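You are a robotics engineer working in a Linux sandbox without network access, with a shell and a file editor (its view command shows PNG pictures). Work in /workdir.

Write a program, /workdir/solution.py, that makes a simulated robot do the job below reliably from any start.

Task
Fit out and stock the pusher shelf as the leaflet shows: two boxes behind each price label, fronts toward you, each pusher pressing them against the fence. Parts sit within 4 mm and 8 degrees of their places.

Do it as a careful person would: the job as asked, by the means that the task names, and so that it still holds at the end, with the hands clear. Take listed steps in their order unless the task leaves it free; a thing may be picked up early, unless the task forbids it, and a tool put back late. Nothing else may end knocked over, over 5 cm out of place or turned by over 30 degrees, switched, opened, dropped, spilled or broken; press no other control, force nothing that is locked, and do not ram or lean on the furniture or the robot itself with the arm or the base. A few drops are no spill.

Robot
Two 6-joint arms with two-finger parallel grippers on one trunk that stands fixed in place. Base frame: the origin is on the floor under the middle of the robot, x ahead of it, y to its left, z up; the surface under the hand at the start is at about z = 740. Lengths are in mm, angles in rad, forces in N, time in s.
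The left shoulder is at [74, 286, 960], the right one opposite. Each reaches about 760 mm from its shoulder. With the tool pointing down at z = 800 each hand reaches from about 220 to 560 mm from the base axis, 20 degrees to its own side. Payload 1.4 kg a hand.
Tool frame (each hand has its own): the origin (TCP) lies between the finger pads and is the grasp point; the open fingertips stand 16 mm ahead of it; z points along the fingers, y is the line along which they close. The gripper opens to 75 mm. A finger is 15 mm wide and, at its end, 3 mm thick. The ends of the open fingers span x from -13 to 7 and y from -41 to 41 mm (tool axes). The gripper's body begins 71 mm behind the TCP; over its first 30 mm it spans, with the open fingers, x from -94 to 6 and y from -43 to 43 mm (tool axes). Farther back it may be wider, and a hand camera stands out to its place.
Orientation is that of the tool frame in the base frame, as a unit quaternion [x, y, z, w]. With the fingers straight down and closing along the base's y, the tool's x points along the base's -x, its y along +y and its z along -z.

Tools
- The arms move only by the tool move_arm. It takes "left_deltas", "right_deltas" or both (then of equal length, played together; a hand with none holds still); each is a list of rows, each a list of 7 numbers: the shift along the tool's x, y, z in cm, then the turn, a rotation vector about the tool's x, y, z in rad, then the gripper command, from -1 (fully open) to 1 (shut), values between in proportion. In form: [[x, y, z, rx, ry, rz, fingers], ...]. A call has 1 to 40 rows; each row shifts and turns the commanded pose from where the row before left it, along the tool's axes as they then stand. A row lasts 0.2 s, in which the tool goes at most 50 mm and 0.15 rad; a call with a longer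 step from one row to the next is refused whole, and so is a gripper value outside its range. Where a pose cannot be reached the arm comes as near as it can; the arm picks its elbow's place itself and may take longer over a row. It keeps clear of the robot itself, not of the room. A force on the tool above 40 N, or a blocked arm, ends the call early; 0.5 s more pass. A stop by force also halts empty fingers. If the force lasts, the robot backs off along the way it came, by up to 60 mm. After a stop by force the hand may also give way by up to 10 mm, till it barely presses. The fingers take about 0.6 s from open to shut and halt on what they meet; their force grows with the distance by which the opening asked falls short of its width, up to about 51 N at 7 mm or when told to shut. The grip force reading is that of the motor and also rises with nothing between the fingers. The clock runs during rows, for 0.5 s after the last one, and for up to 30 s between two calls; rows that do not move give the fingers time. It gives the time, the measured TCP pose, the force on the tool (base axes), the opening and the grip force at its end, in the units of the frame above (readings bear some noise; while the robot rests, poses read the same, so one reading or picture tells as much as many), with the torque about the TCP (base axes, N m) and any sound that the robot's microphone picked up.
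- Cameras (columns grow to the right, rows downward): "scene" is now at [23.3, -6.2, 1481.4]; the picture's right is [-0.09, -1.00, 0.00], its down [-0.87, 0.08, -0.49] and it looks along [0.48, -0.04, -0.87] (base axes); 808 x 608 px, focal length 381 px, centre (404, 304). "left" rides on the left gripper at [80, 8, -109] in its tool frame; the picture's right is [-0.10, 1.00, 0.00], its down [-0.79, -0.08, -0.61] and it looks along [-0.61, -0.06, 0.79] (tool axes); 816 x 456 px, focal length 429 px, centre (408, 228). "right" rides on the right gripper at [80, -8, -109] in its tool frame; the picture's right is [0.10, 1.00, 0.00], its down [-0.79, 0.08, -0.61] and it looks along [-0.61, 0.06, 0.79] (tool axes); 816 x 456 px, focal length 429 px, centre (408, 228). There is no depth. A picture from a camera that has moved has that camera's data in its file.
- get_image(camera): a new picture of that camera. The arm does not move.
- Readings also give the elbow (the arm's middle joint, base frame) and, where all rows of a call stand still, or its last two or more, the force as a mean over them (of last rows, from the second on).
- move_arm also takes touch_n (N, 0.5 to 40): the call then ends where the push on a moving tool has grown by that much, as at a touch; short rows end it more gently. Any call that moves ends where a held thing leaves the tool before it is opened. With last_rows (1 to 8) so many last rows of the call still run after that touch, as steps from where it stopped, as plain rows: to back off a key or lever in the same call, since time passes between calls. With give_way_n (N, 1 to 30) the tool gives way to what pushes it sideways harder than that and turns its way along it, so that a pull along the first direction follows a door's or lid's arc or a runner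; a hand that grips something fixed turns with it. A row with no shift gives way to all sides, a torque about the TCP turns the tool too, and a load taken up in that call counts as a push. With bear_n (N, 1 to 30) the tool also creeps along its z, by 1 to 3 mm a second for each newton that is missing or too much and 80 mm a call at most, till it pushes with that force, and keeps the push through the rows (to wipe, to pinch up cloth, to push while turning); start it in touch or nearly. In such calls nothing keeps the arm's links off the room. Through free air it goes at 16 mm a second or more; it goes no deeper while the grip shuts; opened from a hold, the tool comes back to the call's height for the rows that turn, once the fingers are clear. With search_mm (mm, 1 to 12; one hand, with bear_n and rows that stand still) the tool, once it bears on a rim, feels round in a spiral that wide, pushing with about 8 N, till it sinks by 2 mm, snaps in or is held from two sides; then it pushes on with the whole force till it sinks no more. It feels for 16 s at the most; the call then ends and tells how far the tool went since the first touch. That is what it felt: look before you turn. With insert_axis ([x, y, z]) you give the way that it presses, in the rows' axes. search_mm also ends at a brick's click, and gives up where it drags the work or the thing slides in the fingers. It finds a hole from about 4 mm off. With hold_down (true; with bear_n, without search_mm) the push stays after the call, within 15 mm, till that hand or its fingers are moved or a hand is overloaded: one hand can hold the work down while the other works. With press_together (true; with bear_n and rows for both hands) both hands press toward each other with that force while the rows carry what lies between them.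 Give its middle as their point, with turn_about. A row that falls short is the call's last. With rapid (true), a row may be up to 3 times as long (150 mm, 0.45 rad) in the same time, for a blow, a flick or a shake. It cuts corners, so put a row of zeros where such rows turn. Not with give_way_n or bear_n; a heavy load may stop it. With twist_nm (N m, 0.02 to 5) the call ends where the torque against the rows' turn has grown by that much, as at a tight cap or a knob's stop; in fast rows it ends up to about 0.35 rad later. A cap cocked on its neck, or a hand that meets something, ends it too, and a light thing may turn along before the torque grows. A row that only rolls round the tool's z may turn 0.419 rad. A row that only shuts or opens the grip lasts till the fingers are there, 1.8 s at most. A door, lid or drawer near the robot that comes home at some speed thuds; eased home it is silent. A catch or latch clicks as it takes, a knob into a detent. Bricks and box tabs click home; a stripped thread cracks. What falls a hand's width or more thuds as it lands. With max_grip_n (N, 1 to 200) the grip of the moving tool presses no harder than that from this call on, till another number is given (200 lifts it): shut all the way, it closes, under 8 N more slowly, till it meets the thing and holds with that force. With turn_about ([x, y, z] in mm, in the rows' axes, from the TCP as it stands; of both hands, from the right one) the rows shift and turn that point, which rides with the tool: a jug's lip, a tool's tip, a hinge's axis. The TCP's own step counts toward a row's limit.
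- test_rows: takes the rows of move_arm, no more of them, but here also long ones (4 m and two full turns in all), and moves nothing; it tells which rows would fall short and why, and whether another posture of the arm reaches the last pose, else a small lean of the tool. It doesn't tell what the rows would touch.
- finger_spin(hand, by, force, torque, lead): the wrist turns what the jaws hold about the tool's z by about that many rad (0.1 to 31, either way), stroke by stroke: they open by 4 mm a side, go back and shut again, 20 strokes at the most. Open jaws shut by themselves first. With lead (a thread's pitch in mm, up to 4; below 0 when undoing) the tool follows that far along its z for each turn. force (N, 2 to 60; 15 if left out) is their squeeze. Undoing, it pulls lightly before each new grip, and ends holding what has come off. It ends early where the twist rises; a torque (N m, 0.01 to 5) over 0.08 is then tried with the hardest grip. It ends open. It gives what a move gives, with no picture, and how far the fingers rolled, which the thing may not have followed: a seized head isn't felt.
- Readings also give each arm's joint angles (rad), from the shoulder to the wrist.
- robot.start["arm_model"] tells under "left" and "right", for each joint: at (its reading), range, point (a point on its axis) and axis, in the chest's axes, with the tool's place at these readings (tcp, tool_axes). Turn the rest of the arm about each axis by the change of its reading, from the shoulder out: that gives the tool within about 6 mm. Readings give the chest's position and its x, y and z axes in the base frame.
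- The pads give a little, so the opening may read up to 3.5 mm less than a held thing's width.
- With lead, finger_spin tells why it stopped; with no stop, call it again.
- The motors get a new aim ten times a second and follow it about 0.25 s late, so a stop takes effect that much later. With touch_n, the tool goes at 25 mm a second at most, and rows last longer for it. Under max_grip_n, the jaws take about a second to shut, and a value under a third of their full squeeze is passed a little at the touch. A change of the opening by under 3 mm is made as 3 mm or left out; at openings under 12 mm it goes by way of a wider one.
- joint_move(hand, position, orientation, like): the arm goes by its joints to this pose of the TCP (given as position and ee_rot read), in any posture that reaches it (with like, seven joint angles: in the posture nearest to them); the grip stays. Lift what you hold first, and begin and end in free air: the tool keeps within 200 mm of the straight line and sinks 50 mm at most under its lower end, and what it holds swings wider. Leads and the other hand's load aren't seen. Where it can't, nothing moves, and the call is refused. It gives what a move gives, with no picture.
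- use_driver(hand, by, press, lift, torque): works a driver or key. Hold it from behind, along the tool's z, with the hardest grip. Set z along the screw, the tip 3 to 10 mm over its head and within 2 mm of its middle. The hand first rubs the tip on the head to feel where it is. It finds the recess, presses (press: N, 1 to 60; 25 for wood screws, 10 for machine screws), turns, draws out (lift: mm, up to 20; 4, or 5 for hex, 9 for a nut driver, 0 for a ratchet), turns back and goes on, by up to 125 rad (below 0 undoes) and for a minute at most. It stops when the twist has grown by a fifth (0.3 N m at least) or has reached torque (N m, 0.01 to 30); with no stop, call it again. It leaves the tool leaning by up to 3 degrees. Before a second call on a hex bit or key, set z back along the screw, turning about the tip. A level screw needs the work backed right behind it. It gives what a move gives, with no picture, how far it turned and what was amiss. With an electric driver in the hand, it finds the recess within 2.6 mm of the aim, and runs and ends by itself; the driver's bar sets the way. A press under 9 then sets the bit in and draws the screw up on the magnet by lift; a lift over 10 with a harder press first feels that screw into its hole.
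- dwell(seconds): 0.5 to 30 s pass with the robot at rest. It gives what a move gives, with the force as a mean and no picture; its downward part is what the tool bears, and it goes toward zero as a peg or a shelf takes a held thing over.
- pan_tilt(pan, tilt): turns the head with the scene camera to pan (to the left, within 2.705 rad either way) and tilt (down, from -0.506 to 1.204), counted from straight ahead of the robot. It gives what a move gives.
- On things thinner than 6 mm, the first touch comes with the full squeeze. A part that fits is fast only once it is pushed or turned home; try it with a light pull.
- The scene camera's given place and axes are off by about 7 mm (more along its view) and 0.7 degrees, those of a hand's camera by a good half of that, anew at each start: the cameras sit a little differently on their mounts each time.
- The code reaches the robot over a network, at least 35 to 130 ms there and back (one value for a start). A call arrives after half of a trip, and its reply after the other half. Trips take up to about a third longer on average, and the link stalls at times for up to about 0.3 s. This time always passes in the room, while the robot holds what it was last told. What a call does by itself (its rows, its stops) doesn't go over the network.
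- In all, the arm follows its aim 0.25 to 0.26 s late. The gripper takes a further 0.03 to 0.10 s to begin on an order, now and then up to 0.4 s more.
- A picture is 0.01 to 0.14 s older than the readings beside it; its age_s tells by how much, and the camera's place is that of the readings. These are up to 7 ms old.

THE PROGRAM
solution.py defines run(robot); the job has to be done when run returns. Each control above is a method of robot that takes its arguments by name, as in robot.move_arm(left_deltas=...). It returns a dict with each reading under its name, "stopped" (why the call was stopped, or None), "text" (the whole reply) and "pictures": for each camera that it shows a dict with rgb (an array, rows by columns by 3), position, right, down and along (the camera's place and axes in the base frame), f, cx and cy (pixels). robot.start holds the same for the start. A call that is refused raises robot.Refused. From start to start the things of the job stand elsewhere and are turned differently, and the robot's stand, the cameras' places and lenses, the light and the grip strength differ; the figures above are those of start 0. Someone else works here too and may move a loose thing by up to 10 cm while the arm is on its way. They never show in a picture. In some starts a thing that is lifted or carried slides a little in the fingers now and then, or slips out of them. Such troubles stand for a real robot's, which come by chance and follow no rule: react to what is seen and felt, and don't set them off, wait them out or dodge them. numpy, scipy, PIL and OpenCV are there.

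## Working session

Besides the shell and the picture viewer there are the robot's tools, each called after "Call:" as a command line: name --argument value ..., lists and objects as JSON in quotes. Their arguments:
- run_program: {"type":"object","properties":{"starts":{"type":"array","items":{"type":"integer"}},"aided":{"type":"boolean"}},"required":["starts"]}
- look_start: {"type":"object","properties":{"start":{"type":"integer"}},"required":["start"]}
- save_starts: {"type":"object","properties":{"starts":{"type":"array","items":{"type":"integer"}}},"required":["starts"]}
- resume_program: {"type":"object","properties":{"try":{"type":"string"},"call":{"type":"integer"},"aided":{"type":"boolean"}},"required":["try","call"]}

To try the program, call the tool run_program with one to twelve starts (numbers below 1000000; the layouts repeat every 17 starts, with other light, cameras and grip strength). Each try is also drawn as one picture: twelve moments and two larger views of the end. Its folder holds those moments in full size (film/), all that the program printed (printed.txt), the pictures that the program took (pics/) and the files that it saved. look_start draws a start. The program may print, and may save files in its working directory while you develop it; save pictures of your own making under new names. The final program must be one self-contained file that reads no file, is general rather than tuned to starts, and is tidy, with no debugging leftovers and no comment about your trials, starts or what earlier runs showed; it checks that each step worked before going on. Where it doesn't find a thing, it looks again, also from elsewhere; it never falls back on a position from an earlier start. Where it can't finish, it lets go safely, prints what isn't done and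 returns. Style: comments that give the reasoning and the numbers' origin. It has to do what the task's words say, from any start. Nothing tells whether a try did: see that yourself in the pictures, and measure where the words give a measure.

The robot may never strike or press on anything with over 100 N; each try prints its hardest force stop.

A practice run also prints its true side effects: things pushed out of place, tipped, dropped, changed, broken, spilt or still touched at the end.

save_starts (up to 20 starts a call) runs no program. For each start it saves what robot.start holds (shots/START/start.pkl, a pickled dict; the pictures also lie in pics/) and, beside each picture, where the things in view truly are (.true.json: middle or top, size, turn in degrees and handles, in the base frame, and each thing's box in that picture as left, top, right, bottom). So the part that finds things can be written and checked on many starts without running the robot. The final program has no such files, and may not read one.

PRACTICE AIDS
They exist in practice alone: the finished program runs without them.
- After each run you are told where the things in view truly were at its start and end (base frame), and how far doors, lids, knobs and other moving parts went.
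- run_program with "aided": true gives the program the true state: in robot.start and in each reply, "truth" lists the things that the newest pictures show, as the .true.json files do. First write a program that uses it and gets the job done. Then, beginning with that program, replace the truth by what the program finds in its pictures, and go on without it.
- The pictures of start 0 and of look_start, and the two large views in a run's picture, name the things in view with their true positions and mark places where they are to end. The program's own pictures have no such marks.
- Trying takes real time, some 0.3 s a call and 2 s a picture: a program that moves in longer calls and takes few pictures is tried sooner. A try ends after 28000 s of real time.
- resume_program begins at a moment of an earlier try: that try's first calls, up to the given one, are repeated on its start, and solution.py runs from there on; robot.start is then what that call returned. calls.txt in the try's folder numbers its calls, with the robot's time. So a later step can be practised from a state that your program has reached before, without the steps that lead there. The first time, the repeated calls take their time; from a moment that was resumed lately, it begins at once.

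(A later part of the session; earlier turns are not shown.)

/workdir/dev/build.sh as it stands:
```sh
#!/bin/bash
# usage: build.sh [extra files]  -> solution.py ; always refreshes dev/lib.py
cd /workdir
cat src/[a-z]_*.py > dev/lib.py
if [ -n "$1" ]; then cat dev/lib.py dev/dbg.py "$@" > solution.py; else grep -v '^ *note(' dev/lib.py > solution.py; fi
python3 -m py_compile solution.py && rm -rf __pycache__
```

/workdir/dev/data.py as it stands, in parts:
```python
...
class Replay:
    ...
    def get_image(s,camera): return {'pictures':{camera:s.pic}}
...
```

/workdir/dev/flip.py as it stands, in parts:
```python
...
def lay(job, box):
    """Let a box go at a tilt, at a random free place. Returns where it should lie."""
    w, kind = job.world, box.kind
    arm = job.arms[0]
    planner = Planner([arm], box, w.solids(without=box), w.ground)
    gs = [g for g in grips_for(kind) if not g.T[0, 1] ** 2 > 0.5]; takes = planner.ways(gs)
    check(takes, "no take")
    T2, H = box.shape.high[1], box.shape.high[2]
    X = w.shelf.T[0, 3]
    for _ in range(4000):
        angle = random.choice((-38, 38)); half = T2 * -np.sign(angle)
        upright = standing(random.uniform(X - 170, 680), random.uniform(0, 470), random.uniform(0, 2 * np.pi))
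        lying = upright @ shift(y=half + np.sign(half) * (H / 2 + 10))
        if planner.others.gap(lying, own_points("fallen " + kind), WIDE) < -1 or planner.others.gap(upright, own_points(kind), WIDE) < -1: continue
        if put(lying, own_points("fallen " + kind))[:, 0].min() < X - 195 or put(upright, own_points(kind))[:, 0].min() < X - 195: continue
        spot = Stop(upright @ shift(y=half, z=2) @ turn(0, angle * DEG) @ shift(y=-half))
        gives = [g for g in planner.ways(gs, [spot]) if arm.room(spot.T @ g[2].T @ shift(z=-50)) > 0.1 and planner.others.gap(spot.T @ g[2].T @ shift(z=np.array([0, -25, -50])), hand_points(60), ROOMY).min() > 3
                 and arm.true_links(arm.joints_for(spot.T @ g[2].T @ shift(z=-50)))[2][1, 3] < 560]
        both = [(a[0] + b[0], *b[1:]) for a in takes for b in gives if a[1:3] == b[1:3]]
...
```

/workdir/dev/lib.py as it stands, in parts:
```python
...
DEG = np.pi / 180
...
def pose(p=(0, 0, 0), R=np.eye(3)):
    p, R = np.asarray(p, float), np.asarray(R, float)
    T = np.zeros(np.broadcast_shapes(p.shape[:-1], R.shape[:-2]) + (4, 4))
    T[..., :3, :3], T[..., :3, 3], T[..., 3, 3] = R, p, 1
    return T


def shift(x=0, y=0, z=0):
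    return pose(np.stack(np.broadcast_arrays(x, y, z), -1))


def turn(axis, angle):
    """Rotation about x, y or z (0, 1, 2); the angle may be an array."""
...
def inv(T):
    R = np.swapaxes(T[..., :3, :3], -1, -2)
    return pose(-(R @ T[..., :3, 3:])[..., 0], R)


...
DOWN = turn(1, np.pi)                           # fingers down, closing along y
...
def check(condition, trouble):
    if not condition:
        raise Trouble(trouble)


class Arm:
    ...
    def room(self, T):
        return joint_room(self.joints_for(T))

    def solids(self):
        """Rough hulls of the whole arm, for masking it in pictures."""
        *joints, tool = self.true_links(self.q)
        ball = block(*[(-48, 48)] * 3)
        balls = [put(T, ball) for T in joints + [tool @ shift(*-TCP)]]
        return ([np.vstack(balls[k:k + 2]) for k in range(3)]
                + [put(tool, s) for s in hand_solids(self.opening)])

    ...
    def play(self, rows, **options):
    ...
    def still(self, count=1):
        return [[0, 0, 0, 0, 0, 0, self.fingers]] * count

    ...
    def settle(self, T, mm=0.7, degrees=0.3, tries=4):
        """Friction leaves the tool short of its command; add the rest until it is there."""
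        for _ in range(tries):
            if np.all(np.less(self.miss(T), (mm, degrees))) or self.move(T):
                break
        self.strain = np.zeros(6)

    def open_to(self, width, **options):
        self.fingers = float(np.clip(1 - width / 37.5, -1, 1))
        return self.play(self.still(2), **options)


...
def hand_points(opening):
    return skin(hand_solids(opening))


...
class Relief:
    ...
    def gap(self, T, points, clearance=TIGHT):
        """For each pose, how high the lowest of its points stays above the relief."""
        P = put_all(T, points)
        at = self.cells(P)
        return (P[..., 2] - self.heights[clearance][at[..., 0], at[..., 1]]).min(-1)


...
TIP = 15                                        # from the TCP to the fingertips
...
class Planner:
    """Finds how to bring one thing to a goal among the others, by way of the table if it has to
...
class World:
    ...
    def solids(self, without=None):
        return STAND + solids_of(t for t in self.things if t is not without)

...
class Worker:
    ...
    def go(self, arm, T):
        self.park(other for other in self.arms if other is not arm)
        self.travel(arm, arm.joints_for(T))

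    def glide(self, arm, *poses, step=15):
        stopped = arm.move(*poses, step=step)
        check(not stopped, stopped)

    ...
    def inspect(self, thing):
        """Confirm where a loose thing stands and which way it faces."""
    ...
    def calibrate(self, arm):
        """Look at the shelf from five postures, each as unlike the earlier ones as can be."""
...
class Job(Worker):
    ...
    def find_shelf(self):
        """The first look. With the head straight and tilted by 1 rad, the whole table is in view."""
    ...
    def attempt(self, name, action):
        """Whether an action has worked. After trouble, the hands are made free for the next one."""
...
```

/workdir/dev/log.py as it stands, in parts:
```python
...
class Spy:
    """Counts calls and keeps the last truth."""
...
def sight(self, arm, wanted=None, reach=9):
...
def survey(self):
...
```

Call:
run_program --starts '[6,8,10,13,7,4]' --aided true

```text
start 6: the program ran to its end; ended at 1051 s after 534 calls; force stops 0; side effects: none; picture: runs/034_start6/film.png
truly, at the start (base frame, mm): shelf divider middle [426.0, -339.0, 773.0], turned -88.0 degrees; shelf divider middle [415.0, -406.0, 773.0], turned -91.0 degrees; shelf divider middle [501.0, -449.0, 773.0], turned -89.0 degrees; shelf divider middle [408.0, -548.0, 773.0], turned -101.0 degrees; front fence middle [371.0, -85.0, 763.0], turned -95.0 degrees; rose soap box middle [356.0, 204.0, 781.0], turned -90.0 degrees; rose soap box middle [491.0, 166.0, 781.0], turned -94.0 degrees; tea soap box middle [428.0, 206.0, 781.0], turned -90.0 degrees; tea soap box middle [596.0, 205.0, 781.0], turned 68.0 degrees; plaster box middle [435.0, 356.0, 785.0], turned -76.0 degrees; plaster box middle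 [621.0, 337.0, 785.0], turned -100.0 degrees; price strip middle [327.0, -62.0, 755.0], turned -90.0 degrees; right pusher middle [456.0, -226.0, 788.0], slid to -0.0 (shut 0.0, open 135.0); left pusher middle [456.0, 0.0, 788.0], slid to -0.0 (shut 0.0, open 135.0); middle pusher middle [456.0, -126.0, 788.0], slid to -0.0 (shut 0.0, open 135.0)
truly, at the end (base frame, mm): shelf divider middle [426.0, -339.0, 773.0], turned -88.0 degrees; shelf divider middle [415.0, -406.0, 773.0], turned -91.0 degrees; shelf divider middle [501.0, -449.0, 773.0], turned -89.0 degrees; shelf divider middle [408.0, -548.0, 773.0], turned -101.0 degrees; front fence middle [371.0, -85.0, 763.0], turned -95.0 degrees; rose soap box middle [329.0, 487.0, 761.0], turned 29.0 degrees; rose soap box middle [505.0, 505.0, 761.0], turned 61.0 degrees; tea soap box middle [449.0, 253.0, 761.0], turned 174.0 degrees; tea soap box middle [596.0, 205.0, 781.0], turned 68.0 degrees; plaster box middle [486.0, 379.0, 785.0], turned 92.0 degrees; plaster box middle [621.0, 337.0, 785.0], turned -100.0 degrees; price strip middle [327.0, -62.0, 755.0], turned -90.0 degrees; right pusher middle [456.0, -226.0, 788.0], slid to -0.0 (shut 0.0, open 135.0); left pusher middle [456.0, 0.0, 788.0], slid to -0.0 (shut 0.0, open 135.0)
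truly, parts that move: right pusher slides from 0 (shut) to 135 (open) mm: -0 at the start, -0 to -0 on the way, -0 at the end; left pusher slides from 0 (shut) to 135 (open) mm: -0 at the start, -0 to -0 on the way, -0 at the end; middle pusher slides from 0 (shut) to 135 (open) mm: -0 at the start, -0 to -0 on the way, -0 at the end
.7, 481.2, 27.7]] true [([329.0, 487.0, 761.0], 29.0, 90), ([505.0, 505.0, 761.0], 61.0, 90)]
up: no room to stand the fallen rose box up
   178 seen [[513.5, 496.8, 60.7], [337.1, 481.4, 27.8]] true [([329.0, 487.0, 761.0], 29.0, 90), ([505.0, 505.0, 761.0], 61.0, 90)]
up: no room to stand the fallen rose box up
laid plaster back up [334.6 291.7  17.6]
   216 seen [[337.4, 273.7, 17.3]] true [([329.0, 487.0, 761.0], 29.0, 90), ([505.0, 505.0, 761.0], 61.0, 90), ([332.0, 282.0, 760.0], -162.0, 90)]
   238 seen [[342.1, 278.3, 18.5]] true [([329.0, 487.0, 761.0], 29.0, 90), ([505.0, 505.0, 761.0], 61.0, 90), ([336.0, 287.0, 760.0], -161.0, 90)]
   262 seen [] true [([329.0, 487.0, 761.0], 29.0, 90), ([505.0, 505.0, 761.0], 61.0, 90)]
laid plaster front up [385.3 339.9 145.8]
   298 seen [[391.8, 355.5, 137.7]] true [([329.0, 487.0, 761.0], 29.0, 90), ([505.0, 505.0, 761.0], 61.0, 90), ([385.0, 362.0, 760.0], 139.0, 90)]
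   316 seen [] true [([329.0, 487.0, 761.0], 29.0, 90), ([505.0, 505.0, 761.0], 61.0, 90)]
laid tea back up [457.2 239.2  -2.1]
   349 seen [[454.9, 224.4, -1.3]] true [([329.0, 487.0, 761.0], 29.0, 90), ([505.0, 505.0, 761.0], 61.0, 90), ([449.0, 234.0, 761.0], 179.0, 90)]
   367 seen [[454.4, 223.4, -1.3]] true [([329.0, 487.0, 761.0], 29.0, 90), ([505.0, 505.0, 761.0], 61.0, 90), ([449.0, 232.0, 761.0], 179.0, 90)]
   386 seen [[455.0, 222.2, -2.1]] true [([329.0, 487.0, 761.0], 29.0, 90), ([505.0, 505.0, 761.0], 61.0, 90), ([450.0, 231.0, 761.0], 178.0, 90)]
   404 seen [[453.7, 225.6, -2.0]] true [([329.0, 487.0, 761.0], 29.0, 90), ([505.0, 505.0, 761.0], 61.0, 90), ([449.0, 234.0, 761.0], 179.0, 90)]
   422 seen [[455.2, 231.2, -5.9]] true [([329.0, 487.0, 761.0], 29.0, 90), ([505.0, 505.0, 761.0], 61.0, 90), ([450.0, 240.0, 761.0], 175.0, 90)]
laid plaster front up [354.  326.2 119.7]
   469 seen [[362.2, 330.5, 126.4]] true [([329.0, 487.0, 761.0], 29.0, 90), ([505.0, 505.0, 761.0], 61.0, 90), ([449.0, 253.0, 761.0], 174.0, 90), ([356.0, 336.0, 760.0], 127.0, 90)]
   484 seen [] true [([329.0, 487.0, 761.0], 29.0, 90), ([505.0, 505.0, 761.0], 61.0, 90), ([449.0, 253.0, 761.0], 174.0, 90)]
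laid plaster front up [432.2 369.   93.3]
   515 seen [[449.1, 370.4, 91.4]] true [([329.0, 487.0, 761.0], 29.0, 90), ([505.0, 505.0, 761.0], 61.0, 90), ([449.0, 253.0, 761.0], 174.0, 90), ([441.0, 377.0, 760.0], 92.0, 90)]
   534 seen [] true [([329.0, 487.0, 761.0], 29.0, 90), ([505.0, 505.0, 761.0], 61.0, 90), ([449.0, 253.0, 761.0], 174.0, 90)]

start 8: the program ran to its end; ended at 945 s after 546 calls; force stops 0; side effects: none; picture: runs/034_start8/film.png
truly, at the start (base frame, mm): shelf divider middle [410.0, -288.0, 773.0], turned -76.0 degrees; shelf divider middle [415.0, -355.0, 773.0], turned -83.0 degrees; shelf divider middle [385.0, -421.0, 773.0], turned -95.0 degrees; shelf divider middle [524.0, -506.0, 773.0], turned -95.0 degrees; front fence middle [311.0, -70.0, 763.0], turned -95.0 degrees; rose soap box middle [269.0, 175.0, 781.0], turned 18.0 degrees; rose soap box middle [439.0, 220.0, 781.0], turned -82.0 degrees; tea soap box middle [370.0, 235.0, 781.0], turned -88.0 degrees; tea soap box middle [552.0, 225.0, 781.0], turned 29.0 degrees; plaster box middle [297.0, 292.0, 785.0], turned -67.0 degrees; plaster box middle [531.0, 331.0, 785.0], turned 66.0 degrees; price strip middle [263.0, -75.0, 755.0], turned -92.0 degrees; right pusher middle [406.0, -176.0, 788.0], slid to -0.0 (shut 0.0, open 135.0); left pusher middle [406.0, 50.0, 788.0], slid to -0.0 (shut 0.0, open 135.0); middle pusher middle [406.0, -76.0, 788.0], slid to -0.0 (shut 0.0, open 135.0)
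truly, at the end (base frame, mm): shelf divider middle [410.0, -288.0, 773.0], turned -76.0 degrees; shelf divider middle [415.0, -355.0, 773.0], turned -83.0 degrees; shelf divider middle [385.0, -421.0, 773.0], turned -95.0 degrees; shelf divider middle [524.0, -506.0, 773.0], turned -95.0 degrees; front fence middle [311.0, -70.0, 763.0], turned -95.0 degrees; rose soap box middle [612.0, 416.0, 761.0], turned 55.0 degrees; rose soap box middle [623.0, 208.0, 761.0], turned -37.0 degrees; tea soap box middle [458.0, 225.0, 761.0], turned -12.0 degrees; tea soap box middle [421.0, 395.0, 761.0], turned 5.0 degrees; plaster box middle [286.0, 216.0, 760.0], turned -169.0 degrees; plaster box middle [531.0, 331.0, 785.0], turned 66.0 degrees; price strip middle [263.0, -75.0, 755.0], turned -92.0 degrees; left pusher middle [406.0, 50.0, 788.0], slid to -0.0 (shut 0.0, open 135.0); middle pusher middle [406.0, -76.0, 788.0], slid to -0.0 (shut 0.0, open 135.0); right pusher middle [406.0, -176.0, 788.0], slid to -0.0 (shut 0.0, open 135.0)
truly, parts that move: right pusher slides from 0 (shut) to 135 (open) mm: -0 at the start, -0 to -0 on the way, -0 at the end; left pusher slides from 0 (shut) to 135 (open) mm: -0 at the start, -0 to -0 on the way, -0 at the end; middle pusher slides from 0 (shut) to 135 (open) mm: -0 at the start, -0 to -0 on the way, -0 at the end
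tea box up
laid rose back up [628.8 232.1 146.2]
   307 seen [[639.7, 246.7, -36.9], [605.2, 421.6, 54.5]] true [([612.0, 416.0, 761.0], 55.0, 90), ([645.0, 242.0, 761.0], -37.0, 90), ([420.0, 390.0, 761.0], 3.0, 90)]
   323 seen [[618.1, 212.5, -36.4], [605.2, 421.5, 54.3]] true [([612.0, 416.0, 761.0], 55.0, 90), ([623.0, 208.0, 761.0], -37.0, 90), ([420.0, 390.0, 761.0], 3.0, 90)]
up: no room to stand the fallen rose box up
laid plaster front up [ 274.3  351.3 -163.6]
   360 seen [[270.0, 366.9, -163.7]] true [([612.0, 416.0, 761.0], 55.0, 90), ([623.0, 208.0, 761.0], -37.0, 90), ([420.0, 390.0, 761.0], 3.0, 90), ([278.0, 363.0, 760.0], -164.0, 90)]
   377 seen [] true [([612.0, 416.0, 761.0], 55.0, 90), ([623.0, 208.0, 761.0], -37.0, 90), ([420.0, 390.0, 761.0], 3.0, 90)]
laid plaster front up [ 277.9  200.6 -168.9]
   416 seen [[279.1, 218.8, -168.9]] true [([623.0, 208.0, 761.0], -37.0, 90), ([420.0, 390.0, 761.0], 3.0, 90), ([286.0, 216.0, 760.0], -169.0, 90)]
up: no room to stand the fallen plaster box up
   423 seen [[279.4, 219.1, -169.0]] true [([612.0, 416.0, 761.0], 55.0, 90), ([623.0, 208.0, 761.0], -37.0, 90), ([420.0, 390.0, 761.0], 3.0, 90), ([286.0, 216.0, 760.0], -169.0, 90)]
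up: no room to stand the fallen plaster box up
laid tea back up [428.1 201.4 171.8]
   459 seen [[412.5, 395.1, 2.8], [432.9, 215.9, 171.8]] true [([612.0, 416.0, 761.0], 55.0, 90), ([623.0, 208.0, 761.0], -37.0, 90), ([439.0, 212.0, 761.0], -9.0, 90), ([420.0, 390.0, 761.0], 3.0, 90), ([286.0, 216.0, 760.0], -169.0, 90)]
   478 seen [[432.6, 215.7, 171.4], [413.6, 398.5, 3.6]] true [([612.0, 416.0, 761.0], 55.0, 90), ([623.0, 208.0, 761.0], -37.0, 90), ([439.0, 212.0, 761.0], -9.0, 90), ([421.0, 394.0, 761.0], 3.0, 90), ([286.0, 216.0, 760.0], -169.0, 90)]
   495 seen [[436.0, 214.1, 170.8], [413.6, 398.9, 3.6]] true [([612.0, 416.0, 761.0], 55.0, 90), ([623.0, 208.0, 761.0], -37.0, 90), ([442.0, 211.0, 761.0], -9.0, 90), ([421.0, 394.0, 761.0], 3.0, 90), ([286.0, 216.0, 760.0], -169.0, 90)]
   514 seen [[442.1, 211.4, 169.4], [413.7, 399.3, 3.5]] true [([612.0, 416.0, 761.0], 55.0, 90), ([623.0, 208.0, 761.0], -37.0, 90), ([448.0, 208.0, 761.0], -11.0, 90), ([421.0, 394.0, 761.0], 3.0, 90), ([286.0, 216.0, 760.0], -169.0, 90)]
   535 seen [[413.7, 399.4, 3.5], [452.5, 228.5, 168.0]] true [([612.0, 416.0, 761.0], 55.0, 90), ([623.0, 208.0, 761.0], -37.0, 90), ([458.0, 225.0, 761.0], -12.0, 90), ([421.0, 394.0, 761.0], 3.0, 90), ([286.0, 216.0, 760.0], -169.0, 90)]

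start 10: the program ran to its end; ended at 1145 s after 605 calls; force stops 0; side effects: none; picture: runs/034_start10/film.png
truly, at the start (base frame, mm): shelf divider middle [469.0, -314.0, 773.0], turned -94.0 degrees; shelf divider middle [527.0, -397.0, 773.0], turned -72.0 degrees; shelf divider middle [494.0, -476.0, 773.0], turned -88.0 degrees; shelf divider middle [559.0, -563.0, 773.0], turned -70.0 degrees; front fence middle [406.0, -99.0, 763.0], turned -82.0 degrees; rose soap box middle [378.0, 149.0, 781.0], turned -106.0 degrees; rose soap box middle [552.0, 197.0, 781.0], turned -80.0 degrees; tea soap box middle [469.0, 182.0, 781.0], turned -94.0 degrees; tea soap box middle [651.0, 233.0, 781.0], turned 94.0 degrees; plaster box middle [469.0, 351.0, 785.0], turned 169.0 degrees; plaster box middle [562.0, 340.0, 785.0], turned -98.0 degrees; price strip middle [325.0, -217.0, 755.0], turned 88.0 degrees; middle pusher middle [506.0, -126.0, 788.0], slid to -0.0 (shut 0.0, open 135.0); right pusher middle [506.0, -226.0, 788.0], slid to -0.0 (shut 0.0, open 135.0); left pusher middle [506.0, 0.0, 788.0], slid to -0.0 (shut 0.0, open 135.0)
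truly, at the end (base frame, mm): shelf divider middle [469.0, -314.0, 773.0], turned -94.0 degrees; shelf divider middle [527.0, -397.0, 773.0], turned -72.0 degrees; shelf divider middle [494.0, -476.0, 773.0], turned -88.0 degrees; shelf divider middle [559.0, -563.0, 773.0], turned -70.0 degrees; front fence middle [406.0, -99.0, 763.0], turned -82.0 degrees; rose soap box middle [378.0, 149.0, 781.0], turned -106.0 degrees; rose soap box middle [590.0, 477.0, 761.0], turned 33.0 degrees; tea soap box middle [531.0, 226.0, 761.0], turned -144.0 degrees; tea soap box middle [651.0, 233.0, 781.0], turned 94.0 degrees; plaster box middle [441.0, 439.0, 760.0], turned -134.0 degrees; plaster box middle [359.0, 327.0, 760.0], turned -173.0 degrees; price strip middle [325.0, -217.0, 755.0], turned 88.0 degrees; left pusher middle [506.0, 0.0, 788.0], slid to -0.0 (shut 0.0, open 135.0); middle pusher middle [506.0, -126.0, 788.0], slid to -0.0 (shut 0.0, open 135.0)
truly, parts that move: middle pusher slides from 0 (shut) to 135 (open) mm: -0 at the start, -0 to -0 on the way, -0 at the end; right pusher slides from 0 (shut) to 135 (open) mm: -0 at the start, -0 to -0 on the way, -0 at the end; left pusher slides from 0 (shut) to 135 (open) mm: -0 at the start, -0 to -0 on the way, -0 at the end
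 785.0], -143.0, 180)]
   296 seen [] true [([590.0, 477.0, 761.0], 33.0, 90), ([353.0, 498.0, 785.0], -143.0, 180)]
laid plaster back up [434.6 301.3  97.9]
   327 seen [[449.5, 302.3, 97.8]] true [([590.0, 477.0, 761.0], 33.0, 90), ([442.0, 300.0, 760.0], -82.0, 90), ([353.0, 498.0, 785.0], -143.0, 180)]
   345 seen [[440.9, 300.4, 97.9]] true [([590.0, 477.0, 761.0], 33.0, 90), ([433.0, 298.0, 760.0], -81.0, 90), ([353.0, 498.0, 785.0], -143.0, 180)]
   365 seen [] true [([590.0, 477.0, 761.0], 33.0, 90), ([353.0, 498.0, 785.0], -143.0, 180)]
laid plaster back up [363.7 354.8   6.4]
   401 seen [[364.1, 341.7, 5.4]] true [([590.0, 477.0, 761.0], 33.0, 90), ([356.0, 339.0, 760.0], -174.0, 90)]
   424 seen [[366.4, 330.5, 5.8]] true [([590.0, 477.0, 761.0], 33.0, 90), ([359.0, 327.0, 760.0], -173.0, 90)]
up: no room to stand the fallen plaster box up
laid plaster front up [ 474.   425.4 -121. ]
   462 seen [[366.6, 330.9, 5.7], [461.1, 429.8, 48.4]] true [([590.0, 477.0, 761.0], 33.0, 90), ([451.0, 426.0, 760.0], -131.0, 90), ([359.0, 327.0, 760.0], -173.0, 90)]
up: no room to stand the fallen plaster box up
   469 seen [[461.1, 429.8, 48.4], [366.8, 331.1, 5.7]] true [([590.0, 477.0, 761.0], 33.0, 90), ([451.0, 426.0, 760.0], -131.0, 90), ([359.0, 327.0, 760.0], -173.0, 90)]
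   491 seen [[366.6, 331.2, 6.1], [450.5, 443.1, -133.8]] true [([590.0, 477.0, 761.0], 33.0, 90), ([441.0, 439.0, 760.0], -134.0, 90), ([359.0, 327.0, 760.0], -173.0, 90)]
up: no room to stand the fallen plaster box up
laid tea back up [520.8 245.9  37.8]
   527 seen [[534.0, 232.4, -142.3]] true [([590.0, 477.0, 761.0], 33.0, 90), ([526.0, 231.0, 761.0], -142.0, 90), ([441.0, 439.0, 760.0], -134.0, 90), ([359.0, 327.0, 760.0], -173.0, 90)]
   545 seen [[535.1, 230.7, -142.3]] true [([590.0, 477.0, 761.0], 33.0, 90), ([527.0, 229.0, 761.0], -142.0, 90), ([441.0, 439.0, 760.0], -134.0, 90), ([359.0, 327.0, 760.0], -173.0, 90)]
   560 seen [[538.7, 227.8, -143.8]] true [([590.0, 477.0, 761.0], 33.0, 90), ([531.0, 226.0, 761.0], -143.0, 90), ([441.0, 439.0, 760.0], -134.0, 90), ([359.0, 327.0, 760.0], -173.0, 90)]
   578 seen [[538.6, 227.9, -143.8]] true [([590.0, 477.0, 761.0], 33.0, 90), ([531.0, 226.0, 761.0], -144.0, 90), ([441.0, 439.0, 760.0], -134.0, 90), ([359.0, 327.0, 760.0], -173.0, 90)]
   597 seen [[539.8, 226.6, -144.3]] true [([590.0, 477.0, 761.0], 33.0, 90), ([532.0, 225.0, 761.0], -144.0, 90), ([441.0, 439.0, 760.0], -134.0, 90), ([359.0, 327.0, 760.0], -173.0, 90)]

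start 13: the program ran to its end; ended at 1184 s after 642 calls; force stops 0; side effects: none; picture: runs/034_start13/film.png
truly, at the start (base frame, mm): shelf divider middle [423.0, -276.0, 773.0], turned -84.0 degrees; shelf divider middle [413.0, -325.0, 773.0], turned -92.0 degrees; shelf divider middle [421.0, -410.0, 773.0], turned -105.0 degrees; shelf divider middle [252.0, -491.0, 773.0], turned -92.0 degrees; front fence middle [265.0, -46.0, 763.0], turned -88.0 degrees; rose soap box middle [252.0, 217.0, 781.0], turned -92.0 degrees; rose soap box middle [384.0, 210.0, 781.0], turned -91.0 degrees; tea soap box middle [323.0, 230.0, 781.0], turned -92.0 degrees; tea soap box middle [498.0, 257.0, 781.0], turned 2.0 degrees; plaster box middle [210.0, 339.0, 785.0], turned -85.0 degrees; plaster box middle [282.0, 387.0, 785.0], turned -115.0 degrees; price strip middle [222.0, -129.0, 755.0], turned -88.0 degrees; right pusher middle [356.0, -176.0, 788.0], slid to -0.0 (shut 0.0, open 135.0); left pusher middle [356.0, 50.0, 788.0], slid to -0.0 (shut 0.0, open 135.0); middle pusher middle [356.0, -76.0, 788.0], slid to -0.0 (shut 0.0, open 135.0); leaflet middle [688.0, -49.0, 873.0], turned -93.0 degrees
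truly, at the end (base frame, mm): shelf divider middle [423.0, -276.0, 773.0], turned -84.0 degrees; shelf divider middle [413.0, -325.0, 773.0], turned -92.0 degrees; shelf divider middle [421.0, -410.0, 773.0], turned -105.0 degrees; shelf divider middle [252.0, -491.0, 773.0], turned -92.0 degrees; front fence middle [265.0, -46.0, 763.0], turned -88.0 degrees; rose soap box middle [502.0, 263.0, 781.0], turned 7.0 degrees; rose soap box middle [252.0, 184.0, 781.0], turned -165.0 degrees; tea soap box middle [667.0, 272.0, 761.0], turned -175.0 degrees; tea soap box middle [326.0, 419.0, 761.0], turned -19.0 degrees; plaster box middle [210.0, 339.0, 785.0], turned -85.0 degrees; plaster box middle [587.0, 441.0, 760.0], turned -143.0 degrees; price strip middle [222.0, -129.0, 755.0], turned -88.0 degrees; left pusher middle [356.0, 50.0, 788.0], slid to -0.0 (shut 0.0, open 135.0); right pusher middle [356.0, -176.0, 788.0], slid to -0.0 (shut 0.0, open 135.0)
truly, parts that move: right pusher slides from 0 (shut) to 135 (open) mm: -0 at the start, -0 to -0 on the way, -0 at the end; left pusher slides from 0 (shut) to 135 (open) mm: -0 at the start, -0 to -0 on the way, -0 at the end; middle pusher slides from 0 (shut) to 135 (open) mm: -0 at the start, -0 to -0 on the way, -0 at the end
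3.9]] true [([492.0, 323.0, 761.0], 7.0, 90), ([587.0, 441.0, 760.0], -143.0, 90)]
up: no room to stand the fallen rose box up
laid tea back up [317.2 389.9 160. ]
   409 seen [[322.0, 404.7, -19.9]] true [([492.0, 323.0, 761.0], 7.0, 90), ([323.0, 410.0, 761.0], -19.0, 90), ([587.0, 441.0, 760.0], -143.0, 90)]
up: no room to stand the fallen tea box up
   416 seen [[321.9, 404.1, -19.9]] true [([492.0, 323.0, 761.0], 7.0, 90), ([323.0, 410.0, 761.0], -19.0, 90), ([587.0, 441.0, 760.0], -143.0, 90)]
up: no room to stand the fallen tea box up
laid tea back up [661.2 273.1   3.4]
   456 seen [[322.1, 403.9, -19.6], [659.9, 258.1, -174.4]] true [([492.0, 323.0, 761.0], 7.0, 90), ([663.0, 268.0, 761.0], -174.0, 90), ([323.0, 410.0, 761.0], -19.0, 90), ([587.0, 441.0, 760.0], -143.0, 90)]
   471 seen [[660.0, 257.4, -174.3], [323.3, 408.2, -19.8]] true [([492.0, 323.0, 761.0], 7.0, 90), ([663.0, 268.0, 761.0], -174.0, 90), ([324.0, 415.0, 761.0], -19.0, 90), ([587.0, 441.0, 760.0], -143.0, 90)]
   490 seen [[323.4, 408.5, -19.9], [665.4, 260.3, 4.2]] true [([492.0, 323.0, 761.0], 7.0, 90), ([667.0, 272.0, 761.0], -175.0, 90), ([324.0, 415.0, 761.0], -19.0, 90), ([587.0, 441.0, 760.0], -143.0, 90)]
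   510 seen [[664.9, 260.1, 4.3], [325.2, 412.8, -19.8]] true [([492.0, 323.0, 761.0], 7.0, 90), ([667.0, 272.0, 761.0], -175.0, 90), ([326.0, 419.0, 761.0], -19.0, 90), ([587.0, 441.0, 760.0], -143.0, 90)]
up: no room to stand the fallen tea box up
laid rose back up [249.  245.8   4.3]
   546 seen [[250.4, 229.7, 0.3], [492.0, 314.5, -173.1]] true [([492.0, 323.0, 761.0], 7.0, 90), ([254.0, 237.0, 761.0], -179.0, 90), ([667.0, 272.0, 761.0], -175.0, 90), ([326.0, 419.0, 761.0], -19.0, 90), ([587.0, 441.0, 760.0], -143.0, 90)]
   560 seen [[492.2, 314.4, -173.2]] true [([492.0, 323.0, 761.0], 7.0, 90), ([667.0, 272.0, 761.0], -175.0, 90), ([326.0, 419.0, 761.0], -19.0, 90), ([587.0, 441.0, 760.0], -143.0, 90)]
   579 seen [[490.9, 317.5, -173.4]] true [([492.0, 327.0, 761.0], 7.0, 90), ([667.0, 272.0, 761.0], -175.0, 90), ([326.0, 419.0, 761.0], -19.0, 90), ([587.0, 441.0, 760.0], -143.0, 90)]
   601 seen [[490.3, 322.2, 6.6]] true [([491.0, 331.0, 761.0], 7.0, 90), ([667.0, 272.0, 761.0], -175.0, 90), ([326.0, 419.0, 761.0], -19.0, 90), ([587.0, 441.0, 760.0], -143.0, 90)]
   623 seen [[493.0, 311.6, 8.1]] true [([493.0, 321.0, 761.0], 9.0, 90), ([667.0, 272.0, 761.0], -175.0, 90), ([326.0, 419.0, 761.0], -19.0, 90), ([587.0, 441.0, 760.0], -143.0, 90)]
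lay: no take

start 7: the program crashed; ended at 443 s after 217 calls; force stops 0; side effects: none; picture: runs/034_start7/film.png
truly, at the start (base frame, mm): shelf divider middle [576.0, -231.0, 773.0], turned -79.0 degrees; shelf divider middle [571.0, -309.0, 773.0], turned -94.0 degrees; shelf divider middle [472.0, -359.0, 773.0], turned -92.0 degrees; shelf divider middle [530.0, -443.0, 773.0], turned -66.0 degrees; front fence middle [426.0, -33.0, 763.0], turned -92.0 degrees; rose soap box middle [359.0, 276.0, 781.0], turned -76.0 degrees; rose soap box middle [536.0, 297.0, 781.0], turned -83.0 degrees; tea soap box middle [445.0, 286.0, 781.0], turned -80.0 degrees; tea soap box middle [709.0, 312.0, 781.0], turned -117.0 degrees; plaster box middle [399.0, 421.0, 785.0], turned -89.0 degrees; plaster box middle [579.0, 429.0, 785.0], turned -95.0 degrees; price strip middle [337.0, -26.0, 755.0], turned 87.0 degrees; right pusher middle [506.0, -126.0, 788.0], slid to -0.0 (shut 0.0, open 135.0); middle pusher middle [506.0, -26.0, 788.0], slid to -0.0 (shut 0.0, open 135.0); left pusher middle [506.0, 100.0, 788.0], slid to -0.0 (shut 0.0, open 135.0)
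truly, at the end (base frame, mm): shelf divider middle [576.0, -231.0, 773.0], turned -79.0 degrees; shelf divider middle [571.0, -309.0, 773.0], turned -94.0 degrees; shelf divider middle [472.0, -359.0, 773.0], turned -92.0 degrees; shelf divider middle [530.0, -443.0, 773.0], turned -66.0 degrees; front fence middle [426.0, -33.0, 763.0], turned -92.0 degrees; rose soap box middle [359.0, 276.0, 781.0], turned -76.0 degrees; rose soap box middle [563.0, 284.0, 761.0], turned -111.0 degrees; tea soap box middle [445.0, 286.0, 781.0], turned -80.0 degrees; tea soap box middle [709.0, 312.0, 781.0], turned -117.0 degrees; plaster box middle [446.0, 420.0, 760.0], turned 88.0 degrees; plaster box middle [578.0, 460.0, 760.0], turned -105.0 degrees; price strip middle [337.0, -26.0, 755.0], turned 87.0 degrees
truly, parts that move: right pusher slides from 0 (shut) to 135 (open) mm: -0 at the start, -0 to -0 on the way, -0 at the end; middle pusher slides from 0 (shut) to 135 (open) mm: -0 at the start, -0 to -0 on the way, -0 at the end; left pusher slides from 0 (shut) to 135 (open) mm: -0 at the start, -0 to -0 on the way, -0 at the end
laid rose back up [558.7 295.9  69.7]
   126 seen [[570.9, 292.2, -110.6]] true [([563.0, 284.0, 761.0], -111.0, 90)]
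up: no room to stand the fallen rose box up
   133 seen [[570.8, 292.2, -110.6]] true [([563.0, 284.0, 761.0], -111.0, 90)]
up: no room to stand the fallen rose box up
laid plaster front up [442.2 429.1  88.7]
   169 seen [[453.2, 428.5, 87.8]] true [([563.0, 284.0, 761.0], -111.0, 90), ([446.0, 420.0, 760.0], 88.0, 90)]
up: no room to stand the fallen plaster box up
   176 seen [[453.9, 428.8, 87.8]] true [([563.0, 284.0, 761.0], -111.0, 90), ([446.0, 420.0, 760.0], 88.0, 90)]
up: no room to stand the fallen plaster box up
lay: nowhere
lay: nowhere
laid plaster back up [570.9 478.5  66.6]
   210 seen [[453.5, 428.1, 87.8], [585.5, 468.8, 75.0]] true [([563.0, 284.0, 761.0], -111.0, 90), ([446.0, 420.0, 760.0], 88.0, 90), ([578.0, 460.0, 760.0], -105.0, 90)]
up: no room to stand the fallen plaster box up
   217 seen [[453.9, 428.7, 87.8], [585.5, 469.0, 75.0]] true [([563.0, 284.0, 761.0], -111.0, 90), ([446.0, 420.0, 760.0], 88.0, 90), ([578.0, 460.0, 760.0], -105.0, 90)]
up: no room to stand the fallen plaster box up
Traceback (most recent call last):
  File "solution.py", line 2376, in run
    if not job.attempt("lay", lambda: lay(job, box)):
           ~~~~~~~~~~~^^^^^^^^^^^^^^^^^^^^^^^^^^^^^^
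  File "solution.py", line 2145, in attempt
    self.recover(k == 4) if k else action()
                                   ~~~~~~^^
  File "solution.py", line 2376, in <lambda>
    if not job.attempt("lay", lambda: lay(job, box)):
                                      ~~~^^^^^^^^^^
  File "solution.py", line 2357, in lay
    check(both, "nowhere")
          ^^^^
UnboundLocalError: cannot access local variable 'both' where it is not associated with a value

start 4: the program ran to its end; ended at 572 s after 294 calls; force stops 0; side effects: none; picture: runs/034_start4/film.png
truly, at the start (base frame, mm): shelf divider middle [497.0, -237.0, 773.0], turned -86.0 degrees; shelf divider middle [379.0, -295.0, 773.0], turned -85.0 degrees; shelf divider middle [375.0, -359.0, 773.0], turned -76.0 degrees; shelf divider middle [570.0, -402.0, 773.0], turned -102.0 degrees; front fence middle [356.0, -29.0, 763.0], turned -86.0 degrees; rose soap box middle [310.0, 300.0, 781.0], turned -89.0 degrees; rose soap box middle [507.0, 260.0, 781.0], turned -97.0 degrees; tea soap box middle [429.0, 261.0, 781.0], turned -77.0 degrees; tea soap box middle [601.0, 355.0, 781.0], turned -77.0 degrees; plaster box middle [436.0, 406.0, 785.0], turned -96.0 degrees; plaster box middle [518.0, 384.0, 785.0], turned -62.0 degrees; price strip middle [288.0, 6.0, 755.0], turned -94.0 degrees; left pusher middle [456.0, 100.0, 788.0], slid to -0.0 (shut 0.0, open 135.0); right pusher middle [456.0, -126.0, 788.0], slid to -0.0 (shut 0.0, open 135.0); middle pusher middle [456.0, -26.0, 788.0], slid to -0.0 (shut 0.0, open 135.0); leaflet middle [763.0, 36.0, 873.0], turned -91.0 degrees
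truly, at the end (base frame, mm): shelf divider middle [497.0, -237.0, 773.0], turned -86.0 degrees; shelf divider middle [379.0, -295.0, 773.0], turned -85.0 degrees; shelf divider middle [375.0, -359.0, 773.0], turned -76.0 degrees; shelf divider middle [570.0, -402.0, 773.0], turned -102.0 degrees; front fence middle [356.0, -29.0, 763.0], turned -86.0 degrees; rose soap box middle [310.0, 300.0, 781.0], turned -89.0 degrees; rose soap box middle [449.0, 295.0, 761.0], turned -135.0 degrees; tea soap box middle [638.0, 512.0, 761.0], turned 34.0 degrees; tea soap box middle [601.0, 355.0, 781.0], turned -77.0 degrees; plaster box middle [384.0, 429.0, 760.0], turned 49.0 degrees; plaster box middle [495.0, 448.0, 785.0], turned 6.0 degrees; price strip middle [288.0, 6.0, 755.0], turned -94.0 degrees; left pusher middle [456.0, 100.0, 788.0], slid to -0.0 (shut 0.0, open 135.0); middle pusher middle [456.0, -26.0, 788.0], slid to -0.0 (shut 0.0, open 135.0)
truly, parts that move: left pusher slides from 0 (shut) to 135 (open) mm: -0 at the start, -0 to -0 on the way, -0 at the end; right pusher slides from 0 (shut) to 135 (open) mm: -0 at the start, -0 to -0 on the way, -0 at the end; middle pusher slides from 0 (shut) to 135 (open) mm: -0 at the start, -0 to -0 on the way, -0 at the end
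laid plaster front up [368.5 443.9  47.5]
   136 seen [[380.4, 430.8, 48.9]] true [([384.0, 429.0, 760.0], 49.0, 90)]
up: no room to stand the fallen plaster box up
   143 seen [[380.3, 430.7, 49.0]] true [([384.0, 429.0, 760.0], 49.0, 90)]
up: no room to stand the fallen plaster box up
lay: nowhere
lay: no take
laid tea front up [629.1 527.4  31.6]
   184 seen [[633.9, 515.3, 33.2]] true [([638.0, 512.0, 761.0], 34.0, 90), ([384.0, 429.0, 760.0], 49.0, 90)]
up: no room to stand the fallen tea box up
   191 seen [[634.0, 514.1, 33.3]] true [([638.0, 512.0, 761.0], 34.0, 90), ([384.0, 429.0, 760.0], 49.0, 90)]
up: no room to stand the fallen tea box up
lay: no take
laid rose back up [434.4 308.   42.7]
   221 seen [[445.4, 295.7, -135.2]] true [([449.0, 295.0, 761.0], -135.0, 90), ([638.0, 512.0, 761.0], 34.0, 90), ([384.0, 429.0, 760.0], 49.0, 90)]
up: no room to stand the fallen rose box up
   228 seen [[446.0, 295.8, -135.3]] true [([449.0, 295.0, 761.0], -135.0, 90), ([638.0, 512.0, 761.0], 34.0, 90), ([384.0, 429.0, 760.0], 49.0, 90)]
up: no room to stand the fallen rose box up
laid plaster front up [482.4 487.2  10. ]
   265 seen [[379.3, 430.4, 49.4], [473.3, 483.6, 20.5]] true [([449.0, 295.0, 761.0], -135.0, 90), ([638.0, 512.0, 761.0], 34.0, 90), ([384.0, 429.0, 760.0], 49.0, 90), ([477.0, 481.0, 760.0], 20.0, 90)]
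up: no room to stand the fallen plaster box up
   272 seen [[473.1, 483.5, 20.5], [379.9, 430.8, 49.5]] true [([449.0, 295.0, 761.0], -135.0, 90), ([638.0, 512.0, 761.0], 34.0, 90), ([384.0, 429.0, 760.0], 49.0, 90), ([477.0, 481.0, 760.0], 20.0, 90)]
   291 seen [[380.1, 431.1, 49.4]] true [([449.0, 295.0, 761.0], -135.0, 90), ([638.0, 512.0, 761.0], 34.0, 90), ([384.0, 429.0, 760.0], 49.0, 90)]
up: no room to stand the fallen plaster box up
```

```bash
cd /workdir; grep -h "foot" runs/034_*/log.txt | awk '{print $4,$5,$6,$7}' | sort | awk '{printf "%s %s %s %s; ", $1,$2,$3,$4}' | cut -c1-2500; python3 - <<'E'
s=open('dev/flip.py').read()
s=s.replace("    for _ in range(4000):\n","    both = None\n    for _ in range(4000):\n")
open('dev/flip.py','w').write(s)
E
cat > dev/pinch.py <<'E'

def pinch(job, box, angle, a, force):
    w, arm = job.world, job.arms[0]
    planner = Planner([arm], box, w.solids(without=box), w.ground)
    best = None
    for side in (1, -1):
        for roll in (0, 180):
            for tilt in (0, -15, 15, -30, 30):
                c, s = np.cos(angle * DEG), np.sin(angle * DEG)
                # tips on the top face and on the narrow face
                A, B = np.array([0, -a * c / s, 0]), np.array([0, 0, -a])
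                mid = (A + B) / 2; span = np.linalg.norm(A - B)
                T = box.T @ turn(2, np.pi * (side < 0)) @ shift(0, box.shape.high[1], box.shape.high[2]) @ pose(mid) @ turn(0, -angle * DEG) @ turn(1, tilt * DEG) @ turn(2, roll * DEG) @ DOWN @ shift(z=-TIP)
                way = T @ shift(z=np.array([0, -25, -50]))
                if arm.room(way).min() > 0.1 and arm.room(shift(z=50) @ T) > 0.1 and planner.others.gap(way, hand_points(round(span + 10))).min() > 1:
                    cost = abs(tilt)
                    if not best or cost < best[0]: best = cost, inv(box.T) @ T, span
    check(best, "no pinch")
    _, G, span = best
    arm.open_to(span + 10)
    job.go(arm, box.T @ G @ shift(z=-50)); job.sight(arm, box)
    job.glide(arm, box.T @ G); arm.settle(box.T @ G)
    arm.open_to(0, max_grip_n=force); arm.play(arm.still(3))
    print("  pinch", box.kind, angle, a, force, "tilt", best[0], "span", round(span, 1), "opening", arm.opening)
    job.glide(arm, shift(z=50) @ arm.T, step=8)
    job.robot.get_image(camera="left")
    print("   lifted", arm.opening, [(t["centre"], t["yaw"], t["tilt"]) for t in SPY.truth if t.get("tilt", 0) > 5 and t["name"] != "leaflet"])
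    job.glide(arm, shift(z=-50) @ arm.T, step=8); arm.open_to(span + 10); job.glide(arm, arm.T @ shift(z=-50))
    box.inspected = False

def run(robot):
    global SPY
    SPY = Spy(robot)
    job = Job(SPY); job.find_shelf(); job.calibrate(job.arms[0]); job.survey()
    w = job.world
    for n in range(5):
        box = min([t for t in w.parts if t.kind in ("rose", "tea")], key=lambda t: t.T[0, 3])
        ok = job.attempt("lay", lambda: lay(job, box))
        job.survey()
        if ok: break
    for angle, a, force in ((45, 26, 20), (50, 28, 30), (40, 24, 30), (55, 30, 20)):
        job.survey()
        fallen = [t for t in w.parts if t.kind != t.item]
        job.inspect(fallen[0])
        job.attempt("pinch", lambda: pinch(job, fallen[0], angle, a, force))
E
dev/build.sh dev/log.py dev/flip.py dev/pinch.py
```

```text
fallen plaster -1.0 -0.011117337; fallen plaster -1.0 -0.011453825; fallen plaster -1.0 -0.012060722; fallen plaster -1.0 -0.0153532205; fallen plaster -1.0 -0.017689073; fallen plaster -1.0 -0.026709283; fallen plaster -1.0 -0.028254028; fallen plaster -1.0 -0.067623265; fallen plaster -1.0 -0.07004332; fallen plaster -1.0 -0.07186901; fallen plaster -1.0 0.022938265; fallen plaster -1.0 0.024322683; fallen plaster -1.0 0.036567967; fallen plaster -1.0 0.073599696; fallen plaster -1.0 0.11458291; fallen plaster -1.0 0.11751661; fallen plaster -1.0 0.12946162; fallen plaster -1.0 0.13897939; fallen plaster -1.0 0.1440553; fallen plaster 1.0 -0.0003219169; fallen plaster 1.0 -0.0032034514; fallen plaster 1.0 -0.0085845245; fallen plaster 1.0 -0.0123997005; fallen plaster 1.0 -0.015194895; fallen plaster 1.0 -0.020725094; fallen plaster 1.0 -0.023939392; fallen plaster 1.0 -0.027245022; fallen plaster 1.0 -0.049767774; fallen plaster 1.0 0.028490411; fallen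 plaster 1.0 0.03445829; fallen plaster 1.0 0.08885241; fallen rose -1.0 -0.0058399164; fallen rose -1.0 -0.022369532; fallen rose -1.0 -0.09764036; fallen rose -1.0 0.084212124; fallen rose -1.0 0.11511703; fallen rose -1.0 0.12677106; fallen rose -1.0 0.1542052; fallen rose -1.0 0.16825931; fallen rose -1.0 0.18664806; fallen rose -1.0 0.19992319; fallen rose -1.0 0.2006505; fallen rose -1.0 0.27083048; fallen rose 1.0 0.051979266; fallen rose 1.0 0.07426918; fallen rose 1.0 0.10252768; fallen rose 1.0 0.11247545; fallen rose 1.0 0.12847434; fallen rose 1.0 0.13467462; fallen rose 1.0 0.18555498; fallen rose 1.0 0.19656825; fallen rose 1.0 0.24591395; fallen tea -1.0 -0.0047401898; fallen tea -1.0 -0.006409159; fallen tea -1.0 -0.18759453; fallen tea -1.0 0.065599054; fallen tea -1.0 0.06757235; fallen tea -1.0 0.09602812; fallen tea -1.0 0.10428989; fallen tea -1.0 0.12269941; fallen tea -1.0 0.12658906; fallen tea -1.0 0.14078018; fallen tea -1.0 0.14559938; fallen tea -1.0 0.153194; fallen tea -1.0 0.18240325; fallen tea -1.0 0.18918541; fallen tea -1.0 0.19328496; fallen tea -1.0 0.20667735; fallen tea -1.0 0.20763843; fallen tea -1.0 0.21716803; fallen tea -1.0 0.24699974; fallen tea -1.0 0.25908217; fallen tea -1.0 0.30848375; fallen tea 1.0 0.014349368; fallen tea 1.0 0.038398027; fallen tea 1.0 0.04352768; fallen tea 1.0 0.043804526; fallen tea 1.0 0.04873846; fallen tea 1.0 0.082047746; fallen tea 1.0 0.21402588; fallen tea 1.0 0.2662634; fallen tea 1.0 0.28661823; {'name': 'plaster box', 'centr
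```

Call:
run_program --starts '[8,13]' --aided true

```text
start 8: the program ran to its end; ended at 258 s after 148 calls; force stops 0; side effects: none; picture: runs/035_start8/film.png
truly, at the start (base frame, mm): shelf divider middle [410.0, -288.0, 773.0], turned -76.0 degrees; shelf divider middle [415.0, -355.0, 773.0], turned -83.0 degrees; shelf divider middle [385.0, -421.0, 773.0], turned -95.0 degrees; shelf divider middle [524.0, -506.0, 773.0], turned -95.0 degrees; front fence middle [311.0, -70.0, 763.0], turned -95.0 degrees; rose soap box middle [269.0, 175.0, 781.0], turned 18.0 degrees; rose soap box middle [439.0, 220.0, 781.0], turned -82.0 degrees; tea soap box middle [370.0, 235.0, 781.0], turned -88.0 degrees; tea soap box middle [552.0, 225.0, 781.0], turned 29.0 degrees; plaster box middle [297.0, 292.0, 785.0], turned -67.0 degrees; plaster box middle [531.0, 331.0, 785.0], turned 66.0 degrees; price strip middle [263.0, -75.0, 755.0], turned -92.0 degrees; right pusher middle [406.0, -176.0, 788.0], slid to -0.0 (shut 0.0, open 135.0); left pusher middle [406.0, 50.0, 788.0], slid to -0.0 (shut 0.0, open 135.0); middle pusher middle [406.0, -76.0, 788.0], slid to -0.0 (shut 0.0, open 135.0)
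truly, at the end (base frame, mm): shelf divider middle [410.0, -288.0, 773.0], turned -76.0 degrees; shelf divider middle [415.0, -355.0, 773.0], turned -83.0 degrees; shelf divider middle [385.0, -421.0, 773.0], turned -95.0 degrees; shelf divider middle [524.0, -506.0, 773.0], turned -95.0 degrees; front fence middle [311.0, -70.0, 763.0], turned -95.0 degrees; rose soap box middle [446.0, 303.0, 761.0], turned 14.0 degrees; rose soap box middle [449.0, 200.0, 781.0], turned -80.0 degrees; tea soap box middle [369.0, 195.0, 781.0], turned -101.0 degrees; tea soap box middle [552.0, 225.0, 781.0], turned 29.0 degrees; plaster box middle [297.0, 292.0, 785.0], turned -67.0 degrees; plaster box middle [535.0, 331.0, 785.0], turned 73.0 degrees; price strip middle [263.0, -75.0, 755.0], turned -92.0 degrees; left pusher middle [406.0, 50.0, 788.0], slid to -0.0 (shut 0.0, open 135.0); right pusher middle [406.0, -176.0, 788.0], slid to -0.0 (shut 0.0, open 135.0)
truly, parts that move: right pusher slides from 0 (shut) to 135 (open) mm: -0 at the start, -0 to -0 on the way, -0 at the end; left pusher slides from 0 (shut) to 135 (open) mm: -0 at the start, -0 to -0 on the way, -0 at the end; middle pusher slides from 0 (shut) to 135 (open) mm: -0 at the start, -0 to -0 on the way, -0 at the end
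laid rose back up [382.4 425.2  20.7]
  pinch fallen rose 45 26 20 tilt 0 span 36.8 opening 0.0
   lifted 0.0 [([404.0, 384.0, 761.0], 21.0, 90)]
  pinch fallen rose 50 28 30 tilt 0 span 36.6 opening 0.0
   lifted 0.0 [([415.0, 358.0, 761.0], 21.0, 90)]
  pinch fallen rose 40 24 30 tilt 0 span 37.3 opening 0.0
   lifted 0.0 [([427.0, 337.0, 761.0], 22.0, 90)]
  pinch fallen rose 55 30 20 tilt 0 span 36.6 opening 0.0
   lifted 0.0 [([441.0, 311.0, 761.0], 19.0, 90)]

start 13: the program ran to its end; ended at 252 s after 140 calls; force stops 0; side effects: none; picture: runs/035_start13/film.png
truly, at the start (base frame, mm): shelf divider middle [423.0, -276.0, 773.0], turned -84.0 degrees; shelf divider middle [413.0, -325.0, 773.0], turned -92.0 degrees; shelf divider middle [421.0, -410.0, 773.0], turned -105.0 degrees; shelf divider middle [252.0, -491.0, 773.0], turned -92.0 degrees; front fence middle [265.0, -46.0, 763.0], turned -88.0 degrees; rose soap box middle [252.0, 217.0, 781.0], turned -92.0 degrees; rose soap box middle [384.0, 210.0, 781.0], turned -91.0 degrees; tea soap box middle [323.0, 230.0, 781.0], turned -92.0 degrees; tea soap box middle [498.0, 257.0, 781.0], turned 2.0 degrees; plaster box middle [210.0, 339.0, 785.0], turned -85.0 degrees; plaster box middle [282.0, 387.0, 785.0], turned -115.0 degrees; price strip middle [222.0, -129.0, 755.0], turned -88.0 degrees; right pusher middle [356.0, -176.0, 788.0], slid to -0.0 (shut 0.0, open 135.0); left pusher middle [356.0, 50.0, 788.0], slid to -0.0 (shut 0.0, open 135.0); middle pusher middle [356.0, -76.0, 788.0], slid to -0.0 (shut 0.0, open 135.0); leaflet middle [688.0, -49.0, 873.0], turned -93.0 degrees
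truly, at the end (base frame, mm): shelf divider middle [423.0, -276.0, 773.0], turned -84.0 degrees; shelf divider middle [413.0, -325.0, 773.0], turned -92.0 degrees; shelf divider middle [421.0, -410.0, 773.0], turned -105.0 degrees; shelf divider middle [252.0, -491.0, 773.0], turned -92.0 degrees; front fence middle [265.0, -46.0, 763.0], turned -88.0 degrees; rose soap box middle [391.0, 304.0, 761.0], turned 178.0 degrees; rose soap box middle [383.0, 203.0, 781.0], turned -92.0 degrees; tea soap box middle [318.0, 206.0, 781.0], turned -95.0 degrees; tea soap box middle [500.0, 248.0, 781.0], turned 10.0 degrees; plaster box middle [210.0, 339.0, 785.0], turned -85.0 degrees; plaster box middle [282.0, 387.0, 785.0], turned -115.0 degrees; price strip middle [222.0, -129.0, 755.0], turned -88.0 degrees; left pusher middle [356.0, 50.0, 788.0], slid to -0.0 (shut 0.0, open 135.0); right pusher middle [356.0, -176.0, 788.0], slid to -0.0 (shut 0.0, open 135.0)
truly, parts that move: right pusher slides from 0 (shut) to 135 (open) mm: -0 at the start, -0 to -0 on the way, -0 at the end; left pusher slides from 0 (shut) to 135 (open) mm: -0 at the start, -0 to -0 on the way, -0 at the end; middle pusher slides from 0 (shut) to 135 (open) mm: -0 at the start, -0 to -0 on the way, -0 at the end
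laid rose front up [393.1 351.9 170.2]
  pinch fallen rose 45 26 20 tilt 15 span 36.8 opening 0.0
   lifted 0.0 [([393.0, 351.0, 761.0], 173.0, 90)]
  pinch fallen rose 50 28 30 tilt 15 span 36.6 opening 0.0
   lifted 0.0 [([393.0, 323.0, 761.0], 175.0, 90)]
  pinch fallen rose 40 24 30 tilt 0 span 37.3 opening 0.0
   lifted 0.0 [([391.0, 304.0, 761.0], 178.0, 90)]
pinch: no pinch
```

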